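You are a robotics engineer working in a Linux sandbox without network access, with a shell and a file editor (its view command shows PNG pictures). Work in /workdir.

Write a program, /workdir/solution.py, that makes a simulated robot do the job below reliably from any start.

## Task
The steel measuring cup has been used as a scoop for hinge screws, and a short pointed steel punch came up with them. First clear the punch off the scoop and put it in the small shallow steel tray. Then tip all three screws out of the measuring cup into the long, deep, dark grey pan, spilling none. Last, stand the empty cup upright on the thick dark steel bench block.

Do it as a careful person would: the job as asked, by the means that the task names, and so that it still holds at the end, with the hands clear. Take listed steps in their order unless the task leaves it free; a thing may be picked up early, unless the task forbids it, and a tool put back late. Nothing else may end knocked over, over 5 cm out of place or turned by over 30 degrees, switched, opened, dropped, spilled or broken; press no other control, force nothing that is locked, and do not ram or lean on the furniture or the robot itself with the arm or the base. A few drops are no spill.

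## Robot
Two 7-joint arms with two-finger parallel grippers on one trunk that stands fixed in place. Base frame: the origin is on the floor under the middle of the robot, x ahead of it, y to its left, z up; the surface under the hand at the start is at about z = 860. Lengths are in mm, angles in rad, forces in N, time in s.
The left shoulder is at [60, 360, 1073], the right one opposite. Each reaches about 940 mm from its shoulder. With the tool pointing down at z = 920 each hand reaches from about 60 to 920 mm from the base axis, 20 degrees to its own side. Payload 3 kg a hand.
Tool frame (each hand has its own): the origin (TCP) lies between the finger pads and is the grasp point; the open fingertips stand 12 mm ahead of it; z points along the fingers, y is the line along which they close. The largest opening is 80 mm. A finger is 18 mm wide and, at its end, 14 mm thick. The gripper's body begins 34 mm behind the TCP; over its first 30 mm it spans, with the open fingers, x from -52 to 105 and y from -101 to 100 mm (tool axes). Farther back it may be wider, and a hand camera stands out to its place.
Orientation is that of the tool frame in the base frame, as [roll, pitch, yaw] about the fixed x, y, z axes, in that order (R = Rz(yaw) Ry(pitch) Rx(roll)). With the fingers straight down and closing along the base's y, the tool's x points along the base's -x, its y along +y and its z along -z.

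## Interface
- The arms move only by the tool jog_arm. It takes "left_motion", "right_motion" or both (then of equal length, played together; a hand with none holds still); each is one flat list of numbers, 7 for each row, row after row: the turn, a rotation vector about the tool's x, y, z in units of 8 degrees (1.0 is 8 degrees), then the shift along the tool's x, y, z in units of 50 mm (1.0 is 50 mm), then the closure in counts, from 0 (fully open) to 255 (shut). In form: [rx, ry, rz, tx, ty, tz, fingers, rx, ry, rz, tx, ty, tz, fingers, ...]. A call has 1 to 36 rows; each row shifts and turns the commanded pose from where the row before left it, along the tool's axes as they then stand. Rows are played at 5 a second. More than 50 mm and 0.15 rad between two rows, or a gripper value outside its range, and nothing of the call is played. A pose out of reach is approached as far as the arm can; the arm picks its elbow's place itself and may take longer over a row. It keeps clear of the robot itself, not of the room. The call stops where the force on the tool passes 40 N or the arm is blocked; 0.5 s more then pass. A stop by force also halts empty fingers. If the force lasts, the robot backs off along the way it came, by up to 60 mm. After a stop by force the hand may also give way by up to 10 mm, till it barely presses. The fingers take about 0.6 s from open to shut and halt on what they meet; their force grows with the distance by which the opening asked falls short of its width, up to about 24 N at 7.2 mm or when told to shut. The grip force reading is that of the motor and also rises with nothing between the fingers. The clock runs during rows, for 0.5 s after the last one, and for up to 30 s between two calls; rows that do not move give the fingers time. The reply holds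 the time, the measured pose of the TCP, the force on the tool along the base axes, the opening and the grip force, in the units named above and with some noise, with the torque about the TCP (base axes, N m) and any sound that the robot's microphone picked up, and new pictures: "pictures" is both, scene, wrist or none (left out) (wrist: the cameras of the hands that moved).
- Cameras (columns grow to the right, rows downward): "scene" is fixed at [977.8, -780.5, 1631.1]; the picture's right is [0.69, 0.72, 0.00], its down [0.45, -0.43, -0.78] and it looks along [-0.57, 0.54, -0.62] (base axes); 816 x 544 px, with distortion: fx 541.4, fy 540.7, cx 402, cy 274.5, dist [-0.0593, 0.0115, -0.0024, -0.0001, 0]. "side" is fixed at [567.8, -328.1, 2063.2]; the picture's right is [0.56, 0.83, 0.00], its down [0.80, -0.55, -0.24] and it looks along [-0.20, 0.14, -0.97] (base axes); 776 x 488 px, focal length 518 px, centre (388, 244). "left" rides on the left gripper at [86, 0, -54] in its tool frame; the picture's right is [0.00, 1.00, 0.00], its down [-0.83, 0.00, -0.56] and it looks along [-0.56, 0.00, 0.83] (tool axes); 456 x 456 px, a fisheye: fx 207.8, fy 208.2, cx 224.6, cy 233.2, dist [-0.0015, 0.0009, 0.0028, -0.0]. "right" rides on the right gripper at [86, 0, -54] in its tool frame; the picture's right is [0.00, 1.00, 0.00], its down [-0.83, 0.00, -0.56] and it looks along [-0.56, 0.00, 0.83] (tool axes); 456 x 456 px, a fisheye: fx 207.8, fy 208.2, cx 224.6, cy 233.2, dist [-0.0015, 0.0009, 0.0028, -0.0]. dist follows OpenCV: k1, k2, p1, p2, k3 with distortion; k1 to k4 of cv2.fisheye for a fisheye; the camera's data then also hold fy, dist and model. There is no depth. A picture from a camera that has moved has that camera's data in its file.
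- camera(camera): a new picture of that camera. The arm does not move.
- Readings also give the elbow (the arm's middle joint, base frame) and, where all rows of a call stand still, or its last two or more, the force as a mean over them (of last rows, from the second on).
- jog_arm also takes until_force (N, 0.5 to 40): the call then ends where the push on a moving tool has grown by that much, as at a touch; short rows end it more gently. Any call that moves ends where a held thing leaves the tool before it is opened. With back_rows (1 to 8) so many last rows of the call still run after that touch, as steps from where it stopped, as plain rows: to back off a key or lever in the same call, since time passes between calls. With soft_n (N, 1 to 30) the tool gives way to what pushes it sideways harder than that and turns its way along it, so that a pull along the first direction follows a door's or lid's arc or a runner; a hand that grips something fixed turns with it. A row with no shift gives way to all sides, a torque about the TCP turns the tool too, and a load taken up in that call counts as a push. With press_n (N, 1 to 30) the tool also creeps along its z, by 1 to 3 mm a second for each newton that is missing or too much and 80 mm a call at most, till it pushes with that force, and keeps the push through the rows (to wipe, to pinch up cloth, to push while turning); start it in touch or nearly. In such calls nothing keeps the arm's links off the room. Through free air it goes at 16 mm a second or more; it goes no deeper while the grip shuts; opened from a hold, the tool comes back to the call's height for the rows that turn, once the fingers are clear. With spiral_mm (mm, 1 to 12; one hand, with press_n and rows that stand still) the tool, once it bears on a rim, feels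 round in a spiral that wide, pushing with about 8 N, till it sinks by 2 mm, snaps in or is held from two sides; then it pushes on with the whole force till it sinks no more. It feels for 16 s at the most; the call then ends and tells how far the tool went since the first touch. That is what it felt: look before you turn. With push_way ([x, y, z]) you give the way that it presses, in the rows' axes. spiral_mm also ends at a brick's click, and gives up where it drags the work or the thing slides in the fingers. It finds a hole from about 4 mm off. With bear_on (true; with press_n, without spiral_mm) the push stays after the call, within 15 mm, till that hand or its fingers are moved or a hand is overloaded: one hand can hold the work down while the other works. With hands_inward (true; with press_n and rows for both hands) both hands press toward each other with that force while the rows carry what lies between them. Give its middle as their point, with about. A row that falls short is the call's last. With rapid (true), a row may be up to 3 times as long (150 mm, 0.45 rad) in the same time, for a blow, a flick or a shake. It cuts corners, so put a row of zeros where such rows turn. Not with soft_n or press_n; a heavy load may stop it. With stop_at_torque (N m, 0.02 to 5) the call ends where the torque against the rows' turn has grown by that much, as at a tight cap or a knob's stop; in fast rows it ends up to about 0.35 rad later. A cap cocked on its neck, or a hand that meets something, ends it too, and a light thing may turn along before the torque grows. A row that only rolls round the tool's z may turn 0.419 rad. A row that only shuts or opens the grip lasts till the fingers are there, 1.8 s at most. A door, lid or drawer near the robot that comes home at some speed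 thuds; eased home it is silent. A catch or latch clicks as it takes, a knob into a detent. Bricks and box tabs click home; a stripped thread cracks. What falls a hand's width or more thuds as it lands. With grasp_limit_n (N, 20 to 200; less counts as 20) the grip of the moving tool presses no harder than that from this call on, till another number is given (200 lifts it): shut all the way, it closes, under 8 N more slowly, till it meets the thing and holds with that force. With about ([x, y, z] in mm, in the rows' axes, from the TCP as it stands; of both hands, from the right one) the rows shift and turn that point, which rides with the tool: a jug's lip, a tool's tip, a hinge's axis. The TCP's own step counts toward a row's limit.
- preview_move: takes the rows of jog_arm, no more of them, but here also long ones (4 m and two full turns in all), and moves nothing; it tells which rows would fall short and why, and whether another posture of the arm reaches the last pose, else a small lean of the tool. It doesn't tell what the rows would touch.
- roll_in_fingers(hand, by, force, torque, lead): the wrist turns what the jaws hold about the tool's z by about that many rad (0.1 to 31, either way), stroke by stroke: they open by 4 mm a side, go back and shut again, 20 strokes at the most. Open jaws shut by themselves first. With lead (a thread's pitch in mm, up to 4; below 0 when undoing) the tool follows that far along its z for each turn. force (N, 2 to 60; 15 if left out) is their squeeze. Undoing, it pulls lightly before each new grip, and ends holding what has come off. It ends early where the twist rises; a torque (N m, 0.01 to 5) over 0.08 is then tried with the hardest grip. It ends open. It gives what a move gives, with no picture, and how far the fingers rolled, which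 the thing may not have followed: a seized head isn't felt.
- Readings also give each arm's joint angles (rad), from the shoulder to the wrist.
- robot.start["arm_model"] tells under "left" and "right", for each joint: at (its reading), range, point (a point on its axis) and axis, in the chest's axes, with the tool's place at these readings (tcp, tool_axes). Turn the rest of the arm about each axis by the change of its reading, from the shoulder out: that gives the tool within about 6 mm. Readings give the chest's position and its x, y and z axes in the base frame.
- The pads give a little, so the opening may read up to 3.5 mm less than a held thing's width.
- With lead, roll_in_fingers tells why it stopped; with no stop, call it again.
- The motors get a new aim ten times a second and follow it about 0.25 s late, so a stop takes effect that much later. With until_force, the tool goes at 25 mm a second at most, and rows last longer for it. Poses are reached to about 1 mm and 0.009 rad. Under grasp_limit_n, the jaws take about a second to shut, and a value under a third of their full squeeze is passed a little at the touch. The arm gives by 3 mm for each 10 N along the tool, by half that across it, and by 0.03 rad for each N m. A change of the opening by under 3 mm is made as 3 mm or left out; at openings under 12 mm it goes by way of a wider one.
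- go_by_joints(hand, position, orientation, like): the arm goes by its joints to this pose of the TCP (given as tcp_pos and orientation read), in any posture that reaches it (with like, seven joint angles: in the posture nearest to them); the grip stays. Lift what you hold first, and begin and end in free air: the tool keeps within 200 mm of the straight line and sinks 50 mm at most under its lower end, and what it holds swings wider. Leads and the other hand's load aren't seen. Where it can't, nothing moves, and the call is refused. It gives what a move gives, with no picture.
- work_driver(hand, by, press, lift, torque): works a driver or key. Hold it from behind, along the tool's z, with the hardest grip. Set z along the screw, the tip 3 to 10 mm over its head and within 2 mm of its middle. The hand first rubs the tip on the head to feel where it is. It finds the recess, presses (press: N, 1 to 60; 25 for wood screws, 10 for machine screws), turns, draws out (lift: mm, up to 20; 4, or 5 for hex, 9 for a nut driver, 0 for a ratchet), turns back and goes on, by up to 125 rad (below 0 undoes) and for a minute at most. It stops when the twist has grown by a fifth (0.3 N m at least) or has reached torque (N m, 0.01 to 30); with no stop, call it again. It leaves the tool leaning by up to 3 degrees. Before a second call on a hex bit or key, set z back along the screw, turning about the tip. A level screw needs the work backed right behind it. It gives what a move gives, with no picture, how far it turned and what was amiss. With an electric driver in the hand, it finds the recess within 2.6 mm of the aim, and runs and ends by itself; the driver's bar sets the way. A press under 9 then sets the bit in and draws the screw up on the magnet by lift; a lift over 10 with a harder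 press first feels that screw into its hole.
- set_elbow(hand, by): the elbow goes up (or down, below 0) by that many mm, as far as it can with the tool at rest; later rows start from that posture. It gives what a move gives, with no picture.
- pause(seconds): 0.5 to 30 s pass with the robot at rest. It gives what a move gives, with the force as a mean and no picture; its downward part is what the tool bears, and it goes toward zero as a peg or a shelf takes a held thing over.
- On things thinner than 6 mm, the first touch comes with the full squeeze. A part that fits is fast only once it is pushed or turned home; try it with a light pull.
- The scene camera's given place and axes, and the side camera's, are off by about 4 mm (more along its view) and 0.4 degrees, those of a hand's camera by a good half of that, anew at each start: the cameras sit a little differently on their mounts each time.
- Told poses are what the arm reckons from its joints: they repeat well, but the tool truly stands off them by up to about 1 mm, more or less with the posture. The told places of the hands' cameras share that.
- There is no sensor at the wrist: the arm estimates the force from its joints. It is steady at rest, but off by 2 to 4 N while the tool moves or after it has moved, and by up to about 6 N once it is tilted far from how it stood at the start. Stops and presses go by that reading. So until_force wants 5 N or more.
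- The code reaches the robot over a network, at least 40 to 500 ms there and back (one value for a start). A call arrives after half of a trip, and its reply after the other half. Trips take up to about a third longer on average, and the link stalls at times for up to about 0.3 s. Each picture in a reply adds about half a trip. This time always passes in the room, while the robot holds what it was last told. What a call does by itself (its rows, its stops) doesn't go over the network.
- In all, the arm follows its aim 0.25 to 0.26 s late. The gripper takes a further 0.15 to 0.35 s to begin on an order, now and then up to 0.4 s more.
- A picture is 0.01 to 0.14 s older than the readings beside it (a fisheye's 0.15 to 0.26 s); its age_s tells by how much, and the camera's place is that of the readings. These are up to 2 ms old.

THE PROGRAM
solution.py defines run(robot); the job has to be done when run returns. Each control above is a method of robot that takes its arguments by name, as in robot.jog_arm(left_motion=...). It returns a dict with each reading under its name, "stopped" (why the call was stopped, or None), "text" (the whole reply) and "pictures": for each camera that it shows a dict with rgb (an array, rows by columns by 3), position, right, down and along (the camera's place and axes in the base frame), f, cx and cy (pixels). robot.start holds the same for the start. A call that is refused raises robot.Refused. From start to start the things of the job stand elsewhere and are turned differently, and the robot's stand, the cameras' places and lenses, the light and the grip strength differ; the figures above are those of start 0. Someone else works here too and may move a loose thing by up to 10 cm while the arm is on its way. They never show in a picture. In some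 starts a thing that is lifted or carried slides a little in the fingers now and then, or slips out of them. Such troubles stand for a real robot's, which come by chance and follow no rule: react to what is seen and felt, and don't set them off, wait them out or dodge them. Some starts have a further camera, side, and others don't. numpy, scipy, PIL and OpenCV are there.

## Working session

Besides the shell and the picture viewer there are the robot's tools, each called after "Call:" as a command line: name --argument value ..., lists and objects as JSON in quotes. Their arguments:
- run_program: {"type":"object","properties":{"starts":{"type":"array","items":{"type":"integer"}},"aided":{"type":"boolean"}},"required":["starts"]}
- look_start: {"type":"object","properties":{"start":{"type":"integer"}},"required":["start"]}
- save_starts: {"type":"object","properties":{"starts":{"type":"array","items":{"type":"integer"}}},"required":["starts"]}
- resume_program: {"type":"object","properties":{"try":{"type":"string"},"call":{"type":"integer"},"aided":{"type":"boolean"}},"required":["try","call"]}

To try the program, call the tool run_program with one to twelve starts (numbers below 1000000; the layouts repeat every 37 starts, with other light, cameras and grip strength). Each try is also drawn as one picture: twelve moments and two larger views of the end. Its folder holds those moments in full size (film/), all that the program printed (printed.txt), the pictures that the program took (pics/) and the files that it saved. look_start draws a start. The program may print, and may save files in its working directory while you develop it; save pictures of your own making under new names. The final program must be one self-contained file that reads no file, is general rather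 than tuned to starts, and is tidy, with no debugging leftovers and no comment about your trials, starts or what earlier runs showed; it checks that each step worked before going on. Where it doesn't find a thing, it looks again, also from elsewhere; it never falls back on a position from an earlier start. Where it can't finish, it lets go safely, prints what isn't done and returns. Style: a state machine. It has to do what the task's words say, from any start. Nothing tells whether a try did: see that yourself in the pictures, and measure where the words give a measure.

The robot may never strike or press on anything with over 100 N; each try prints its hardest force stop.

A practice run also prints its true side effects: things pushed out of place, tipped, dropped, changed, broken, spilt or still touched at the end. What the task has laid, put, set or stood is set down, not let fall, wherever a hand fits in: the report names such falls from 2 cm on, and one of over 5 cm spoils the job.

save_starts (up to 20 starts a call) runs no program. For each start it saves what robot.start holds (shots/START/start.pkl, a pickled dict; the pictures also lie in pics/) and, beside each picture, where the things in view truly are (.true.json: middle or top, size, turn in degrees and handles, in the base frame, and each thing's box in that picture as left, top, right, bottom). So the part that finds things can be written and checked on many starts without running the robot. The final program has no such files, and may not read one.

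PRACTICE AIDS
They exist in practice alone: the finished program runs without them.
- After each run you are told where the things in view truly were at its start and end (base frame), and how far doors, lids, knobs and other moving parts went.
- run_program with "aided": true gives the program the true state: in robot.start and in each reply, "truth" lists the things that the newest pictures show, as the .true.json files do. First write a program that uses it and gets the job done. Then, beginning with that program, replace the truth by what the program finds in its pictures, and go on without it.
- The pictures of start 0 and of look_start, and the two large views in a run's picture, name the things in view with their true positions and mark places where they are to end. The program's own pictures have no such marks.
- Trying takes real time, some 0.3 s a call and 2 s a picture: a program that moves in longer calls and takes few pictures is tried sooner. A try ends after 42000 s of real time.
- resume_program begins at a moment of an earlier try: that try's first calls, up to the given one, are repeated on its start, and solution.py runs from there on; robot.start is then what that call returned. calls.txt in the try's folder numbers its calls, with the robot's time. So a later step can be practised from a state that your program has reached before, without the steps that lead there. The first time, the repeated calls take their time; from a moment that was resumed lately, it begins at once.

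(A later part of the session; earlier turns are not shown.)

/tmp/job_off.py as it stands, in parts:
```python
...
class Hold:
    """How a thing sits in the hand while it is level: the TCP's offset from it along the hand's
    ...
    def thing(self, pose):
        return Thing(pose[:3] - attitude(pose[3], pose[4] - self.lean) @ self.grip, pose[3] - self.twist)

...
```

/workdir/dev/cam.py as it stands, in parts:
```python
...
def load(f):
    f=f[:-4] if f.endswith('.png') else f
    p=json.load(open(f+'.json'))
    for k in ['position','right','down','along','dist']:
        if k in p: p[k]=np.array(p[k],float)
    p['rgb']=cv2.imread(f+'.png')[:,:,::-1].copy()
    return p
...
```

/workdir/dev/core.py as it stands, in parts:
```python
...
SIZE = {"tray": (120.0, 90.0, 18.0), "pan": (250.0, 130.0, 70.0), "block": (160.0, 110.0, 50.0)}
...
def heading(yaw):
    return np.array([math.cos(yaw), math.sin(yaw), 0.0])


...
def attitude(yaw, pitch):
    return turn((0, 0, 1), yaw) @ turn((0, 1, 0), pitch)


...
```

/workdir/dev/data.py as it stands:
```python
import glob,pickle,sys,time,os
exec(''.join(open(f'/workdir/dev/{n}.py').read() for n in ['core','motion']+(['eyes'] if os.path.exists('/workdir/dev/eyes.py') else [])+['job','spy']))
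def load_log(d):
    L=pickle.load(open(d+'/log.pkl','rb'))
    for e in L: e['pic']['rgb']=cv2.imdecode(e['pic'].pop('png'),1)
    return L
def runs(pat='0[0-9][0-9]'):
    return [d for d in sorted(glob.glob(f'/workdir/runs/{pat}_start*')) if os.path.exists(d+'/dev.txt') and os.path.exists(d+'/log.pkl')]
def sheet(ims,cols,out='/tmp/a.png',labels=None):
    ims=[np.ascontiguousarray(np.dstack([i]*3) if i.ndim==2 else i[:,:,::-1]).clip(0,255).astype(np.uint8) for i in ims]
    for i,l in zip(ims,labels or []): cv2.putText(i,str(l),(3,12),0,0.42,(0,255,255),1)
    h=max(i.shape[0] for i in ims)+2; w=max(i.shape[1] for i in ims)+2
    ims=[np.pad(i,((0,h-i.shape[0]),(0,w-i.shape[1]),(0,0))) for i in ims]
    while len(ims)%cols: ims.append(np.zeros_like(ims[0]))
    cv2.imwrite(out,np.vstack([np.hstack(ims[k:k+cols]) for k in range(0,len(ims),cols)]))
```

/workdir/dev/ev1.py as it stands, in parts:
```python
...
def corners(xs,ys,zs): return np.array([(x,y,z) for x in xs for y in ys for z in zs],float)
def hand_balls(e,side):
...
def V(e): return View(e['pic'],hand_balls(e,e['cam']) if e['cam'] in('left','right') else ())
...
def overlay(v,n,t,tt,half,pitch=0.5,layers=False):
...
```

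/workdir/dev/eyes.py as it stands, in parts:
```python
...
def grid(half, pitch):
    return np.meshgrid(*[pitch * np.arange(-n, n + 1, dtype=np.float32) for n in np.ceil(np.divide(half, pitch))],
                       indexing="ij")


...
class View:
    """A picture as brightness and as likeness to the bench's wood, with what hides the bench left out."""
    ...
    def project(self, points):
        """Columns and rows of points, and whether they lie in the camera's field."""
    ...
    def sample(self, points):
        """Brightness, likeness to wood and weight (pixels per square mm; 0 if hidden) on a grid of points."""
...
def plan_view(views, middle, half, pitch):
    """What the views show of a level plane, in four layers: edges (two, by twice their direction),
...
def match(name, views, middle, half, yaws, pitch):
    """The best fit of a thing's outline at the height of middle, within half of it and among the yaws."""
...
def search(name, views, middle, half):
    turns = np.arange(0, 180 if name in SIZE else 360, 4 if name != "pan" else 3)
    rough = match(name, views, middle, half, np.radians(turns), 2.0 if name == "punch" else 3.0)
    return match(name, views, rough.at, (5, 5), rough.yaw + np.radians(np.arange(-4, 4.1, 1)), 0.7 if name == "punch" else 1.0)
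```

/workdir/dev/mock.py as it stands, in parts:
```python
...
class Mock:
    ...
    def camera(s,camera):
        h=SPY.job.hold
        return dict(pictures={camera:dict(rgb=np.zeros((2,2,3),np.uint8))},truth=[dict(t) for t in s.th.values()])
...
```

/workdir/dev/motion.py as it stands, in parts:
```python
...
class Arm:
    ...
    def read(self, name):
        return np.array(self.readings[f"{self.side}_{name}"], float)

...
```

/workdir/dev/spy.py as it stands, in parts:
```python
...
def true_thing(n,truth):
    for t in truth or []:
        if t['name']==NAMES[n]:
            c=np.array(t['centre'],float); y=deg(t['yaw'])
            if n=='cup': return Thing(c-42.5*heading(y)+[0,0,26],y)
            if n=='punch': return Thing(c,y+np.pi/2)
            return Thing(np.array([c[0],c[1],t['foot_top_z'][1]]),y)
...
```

```bash
cd /workdir && cat dev/ev1.py | head -30 && cat >> dev/ev1.py <<'E'
def shield(n,t):
    if n=='cup': c=corners((-44,128),(-44,44),(0,-52))
    elif n=='punch': c=corners((-60,60),(-10,10),(-8,8))
    else: c=corners((-SIZE[n][0]/2-5,SIZE[n][0]/2+5),(-SIZE[n][1]/2-5,SIZE[n][1]/2+5),(0,-SIZE[n][2]))
    return t.at+c@attitude(t.yaw,0).T
def best_view(vs,p): return max(vs,key=lambda v:v.sample(p+np.zeros((5,5,3)))[2][2,2])
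E
cat > /tmp/e.py <<'E'
exec(open('/workdir/dev/ev1.py').read())
from multiprocessing import Pool
def job(d):
    L=load_log(d); R=[]
    S=[e for e in L if e['tag'] in('SURVEY',) and e['cam'] in('left','right')]; vs=[V(e) for e in S]
    n='tray'; tt=next(filter(None,[true_thing(n,e['truth']) for e in L])); m=np.array([*WORK_AREA[0],tt.at[2]])
    t=search(n,vs,tt.at,(20,20)); f=search(n,[View(e['pic'],hand_balls(e,e['cam'])+[shield(n,tt)]) for e in S],m,WORK_AREA[1])
    R.append((overlay(best_view(vs,t.at),n,t,t,100,0.8),f'{d[-2:]} true {t.score:.2f}')); R.append((overlay(best_view(vs,f.at),n,f,f,100,0.8),f'false {f.score:.2f} {f.at[:2].round()}'))
    e=[e for e in L if e['tag']=='look tray 2'][0]; p=true_thing('punch',e['truth']); t=search('punch',[V(e)],p.at,(8,8)); f=search('punch',[View(e['pic'],hand_balls(e,e['cam'])+[shield('punch',p)])],p.at,(140,140))
    R.append((overlay(V(e),'punch',f,p,100,0.8),f'punch {t.score:.2f} false {f.score:.2f}'))
    return R
R=sum(Pool(2).map(job,runs('012')),[])
sheet([r[0] for r in R],6,labels=[r[1] for r in R])
E
python /tmp/e.py
```

```text
exec(open('/workdir/dev/data.py').read())
cv2.setNumThreads(1)
def corners(xs,ys,zs): return np.array([(x,y,z) for x in xs for y in ys for z in zs],float)
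def hand_balls(e,side):
    rd=e['rd']; tcp=np.array(rd[side+'_tcp_pos']); R=Rotation.from_euler('xyz',rd[side+'_orientation']).as_matrix(); w=rd[side+'_opening']/2
    B=[tcp+np.vstack([corners((-12,12),(s*(w-4),s*(w+20)),(15,-12)),corners((-12,14),(s*(w/2+14),s*(w/2+50)),(-34,))])@R.T for s in(-1,1)]
    if e['hold'] and e['arm']==side:
        h=Hold(**e['hold']); yaw=math.atan2(-R[0,1],R[1,1]); pose=np.array([*tcp,yaw,math.atan2(-R[:,2]@heading(yaw),-R[2,2])])
        at=h.thing(pose).at; A=attitude(yaw,pose[4]-h.lean)
        if h.name=='cup': S=[np.array([43*heading(a) for a in ALL_YAWS]),corners((30,100),(-13,13),(0,))]
        else: S=[corners((-60,60),(-11,11),(-9,9))]
        B+=[at+p@A.T for p in S]
    return B
def V(e): return View(e['pic'],hand_balls(e,e['cam']) if e['cam'] in('left','right') else ())
def err(n,t,tt): 
    dy=np.degrees(wrap(t.yaw-tt.yaw)); 
    if n in SIZE: dy=(dy+90)%180-90
    return np.linalg.norm((t.at-tt.at)[:2]),dy
def overlay(v,n,t,tt,half,pitch=0.5,layers=False):
    x,y=grid((half,half),pitch); P=tt.at+np.dstack([x,y,0*x])
    c,r,a=v.project(P); im=cv2.remap(v.camera['rgb'],c.astype(np.float32),r.astype(np.float32),1).astype(float)
    im=255*(im/max(np.percentile(im,98),1)).clip(0,1)**0.7
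    w=v.sample(P)[2]; im[w<=0]*=(0.6,0.6,1)
    for th,col in((tt,(0,255,0)),(t,(255,0,0))):
        if th is None: continue
        X,Y=P[...,0]-th.at[0],P[...,1]-th.at[1]; cc,s=math.cos(th.yaw),math.sin(th.yaw)
        m=(abs(outline_distance(n,cc*X+s*Y,cc*Y-s*X))<pitch*0.55)&((np.indices(x.shape).sum(0)//3)%2==0); im[m]=col
    return im
CUPBALL=39
```

View /tmp/a.png

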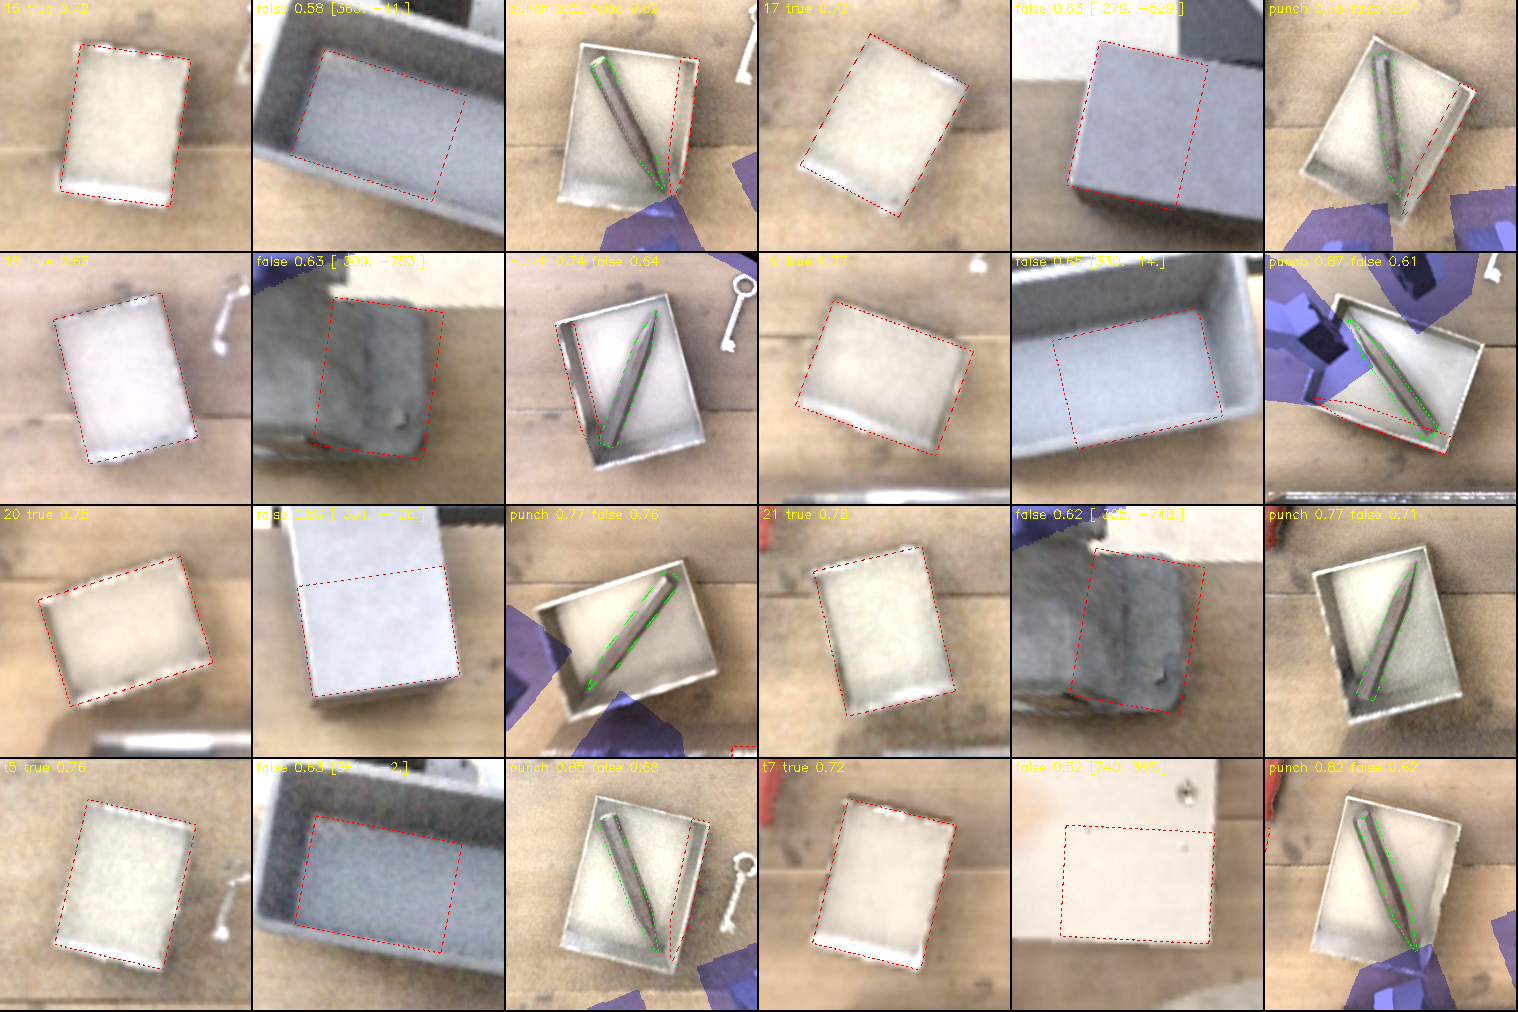

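```bash
cd /workdir && cat > /tmp/e.py <<'E'
exec(open('/workdir/dev/ev1.py').read())
ims=[];lab=[]
for d in runs('012')[:6]:
    L=load_log(d)
    S=[e for e in L if e['tag'] in('SURVEY',) and e['cam'] in('left','right')]; vs=[V(e) for e in S]
    P=plan_view(vs,np.array([560,0,860.]),(360,900),4.0)
    cup=true_thing('cup',L[0]['truth'])
    im=np.dstack([127+127*P[...,2]]*3); j=int((cup.at[1]+445+900)/4); im[::3,min(j,450)]=(255,0,0)
    e=np.hypot(P[...,0],P[...,1]); ims+=[im,np.dstack([255*e,255*e,255*np.maximum(e,P[...,3])])]; lab+=[d[-2:],'']
sheet(ims,4,labels=lab)
E
python /tmp/e.py
```

```text
(no output)
```

View /tmp/a.png

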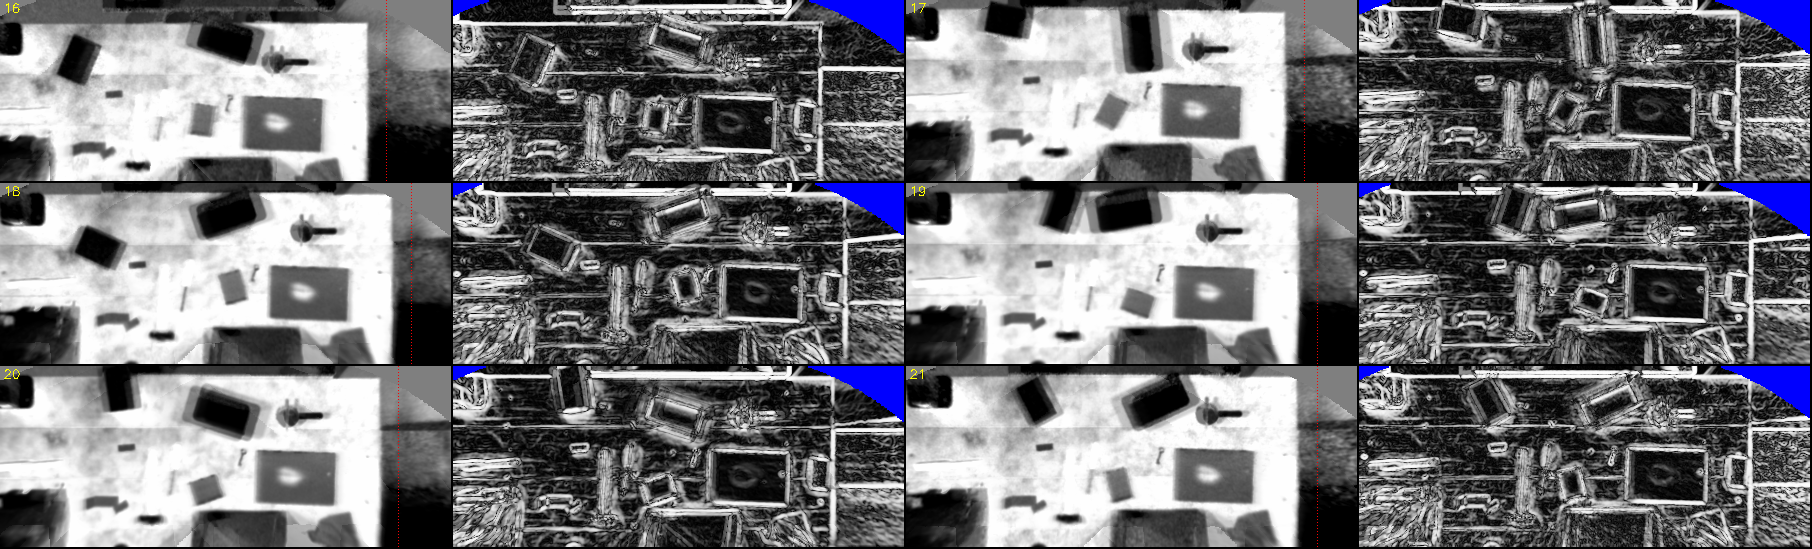

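```bash
cd /workdir && cat > /tmp/e.py <<'E'
exec(open('/workdir/dev/ev1.py').read())
import pickle
def pose_of(e):
    rd=e['rd']; side=e['cam']; tcp=np.array(rd[side+'_tcp_pos']); R=Rotation.from_euler('xyz',rd[side+'_orientation']).as_matrix()
    yaw=math.atan2(-R[0,1],R[1,1]); return np.array([*tcp,yaw,math.atan2(-R[:,2]@heading(yaw),-R[2,2])])
D=[]
for d in runs('012')+runs('00[89]'):
    for e in load_log(d):
        if e['cam']==e['arm'] and e['hold'] and e['tag'] in('lifted cup','look pan 0','upright','look block 0'):
            th=Hold(**e['hold']).thing(pose_of(e)); v=View(e['pic']); t=match('cup',[v],th.at,(8,8),[th.yaw],1.0)
            x,y=grid((45,45),0.6); P=t.at+np.dstack([x,y,0*x-50])@attitude(t.yaw,0).T
            D.append((d[-2:],e['tag'],t.score,t.at-th.at,v.sample(P)[0]))
pickle.dump(D,open('/tmp/floor.pkl','wb'))
S=[q for q in D if q[1] in('look pan 0','upright')][:50]
sheet([np.dstack([128+150*(q[4]-np.median(q[4]))]*3) for q in S],10,labels=[f'{q[0]} {q[1][:6]} {q[2]:.2f}' for q in S])
E
python /tmp/e.py
```

```text
(no output)
```

View /tmp/a.png

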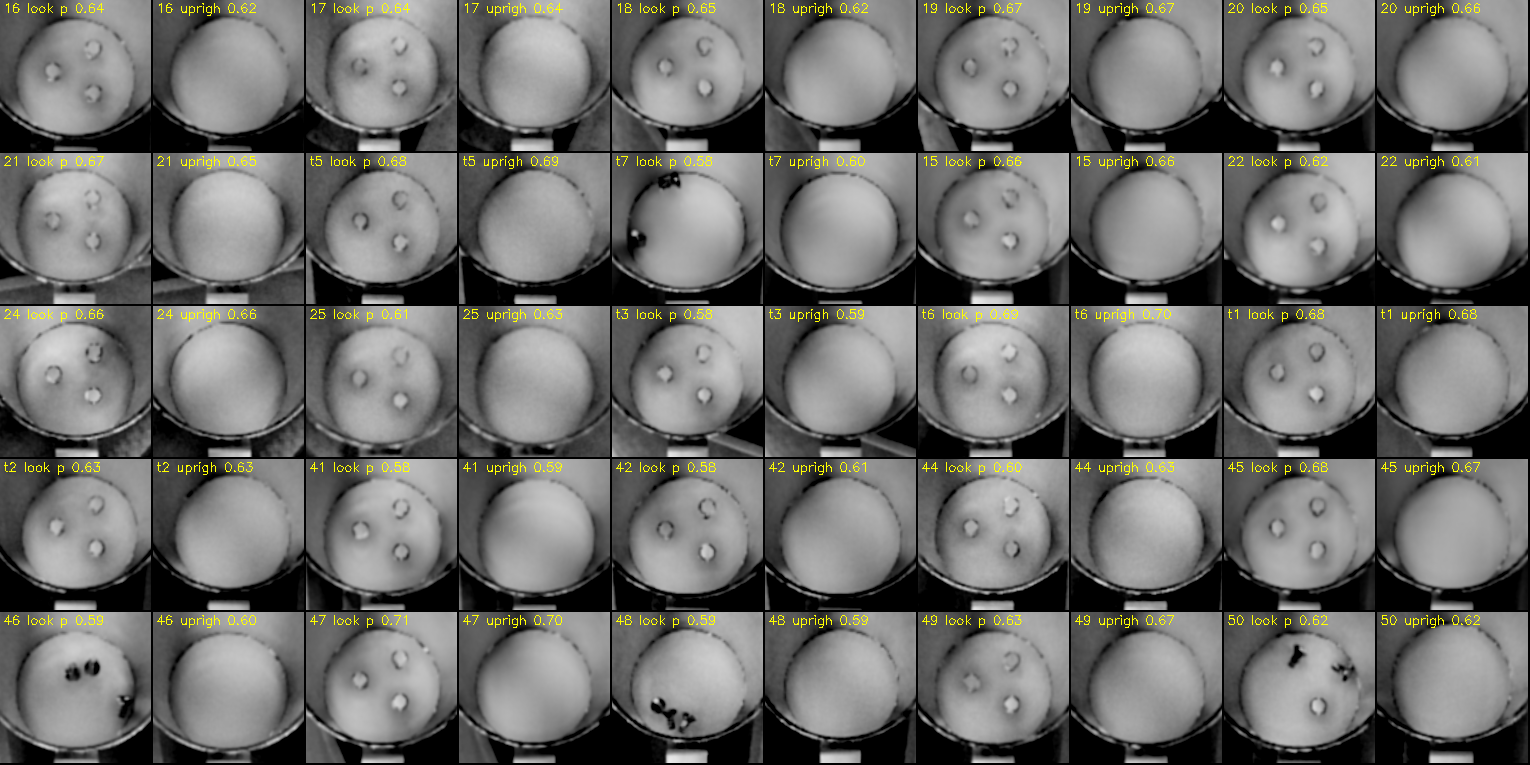

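```bash
cd /workdir && cat > /tmp/e.py <<'E'
exec(open('/workdir/dev/ev1.py').read())
D=pickle.load(open('/tmp/floor.pkl','rb'))
x,y=grid((45,45),0.6)
for R in (28,30,32):
    S={}
    for q in D:
        b=q[4]; m=(np.hypot(x,y)<R)&(x<R-4)
        rough=abs(b-ndimage.median_filter(b[::2,::2],13).repeat(2,0).repeat(2,1)[:151,:151])*m
        S.setdefault(q[1] in('upright','look block 0'),[]).append(cv2.blur(rough,(9,9)).max())
    print(R,'empty',np.sort(S[True])[-5:].round(3).tolist(),'full',np.sort(S[False])[[0,1,2,-12,-8,-4]].round(3).tolist())
L=load_log('runs/012_start7'); ims=[];lab=[]
sc=np.array([493,246,864.])
for e in L:
    if e['cam'] in('left',) and e['tag'] in('SURVEY','look cup 0','look pan 3','look pan 0'):
        v=V(e); X,Y=grid((110,110),0.8); P=sc+np.dstack([X,Y,0*X]); b,w,wt=v.sample(P)
        c,r,a=v.project(P); im=cv2.remap(v.camera['rgb'],c.astype(np.float32),r.astype(np.float32),1)*1.6
        ims+=[im,np.dstack([128+100*w]*3)]; lab+=[e['tag'],'']
sheet(ims[:12],6,labels=lab)
E
python /tmp/e.py
```

```text
28 empty [0.066, 0.067, 0.073, 0.076, 0.076] full [0.035, 0.07, 0.169, 0.437, 0.54, 0.909]
30 empty [0.073, 0.079, 0.082, 0.086, 0.09] full [0.039, 0.071, 0.169, 0.437, 0.652, 0.946]
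32 empty [0.151, 0.156, 0.167, 0.169, 0.199] full [0.039, 0.071, 0.169, 0.467, 0.817, 0.977]
```

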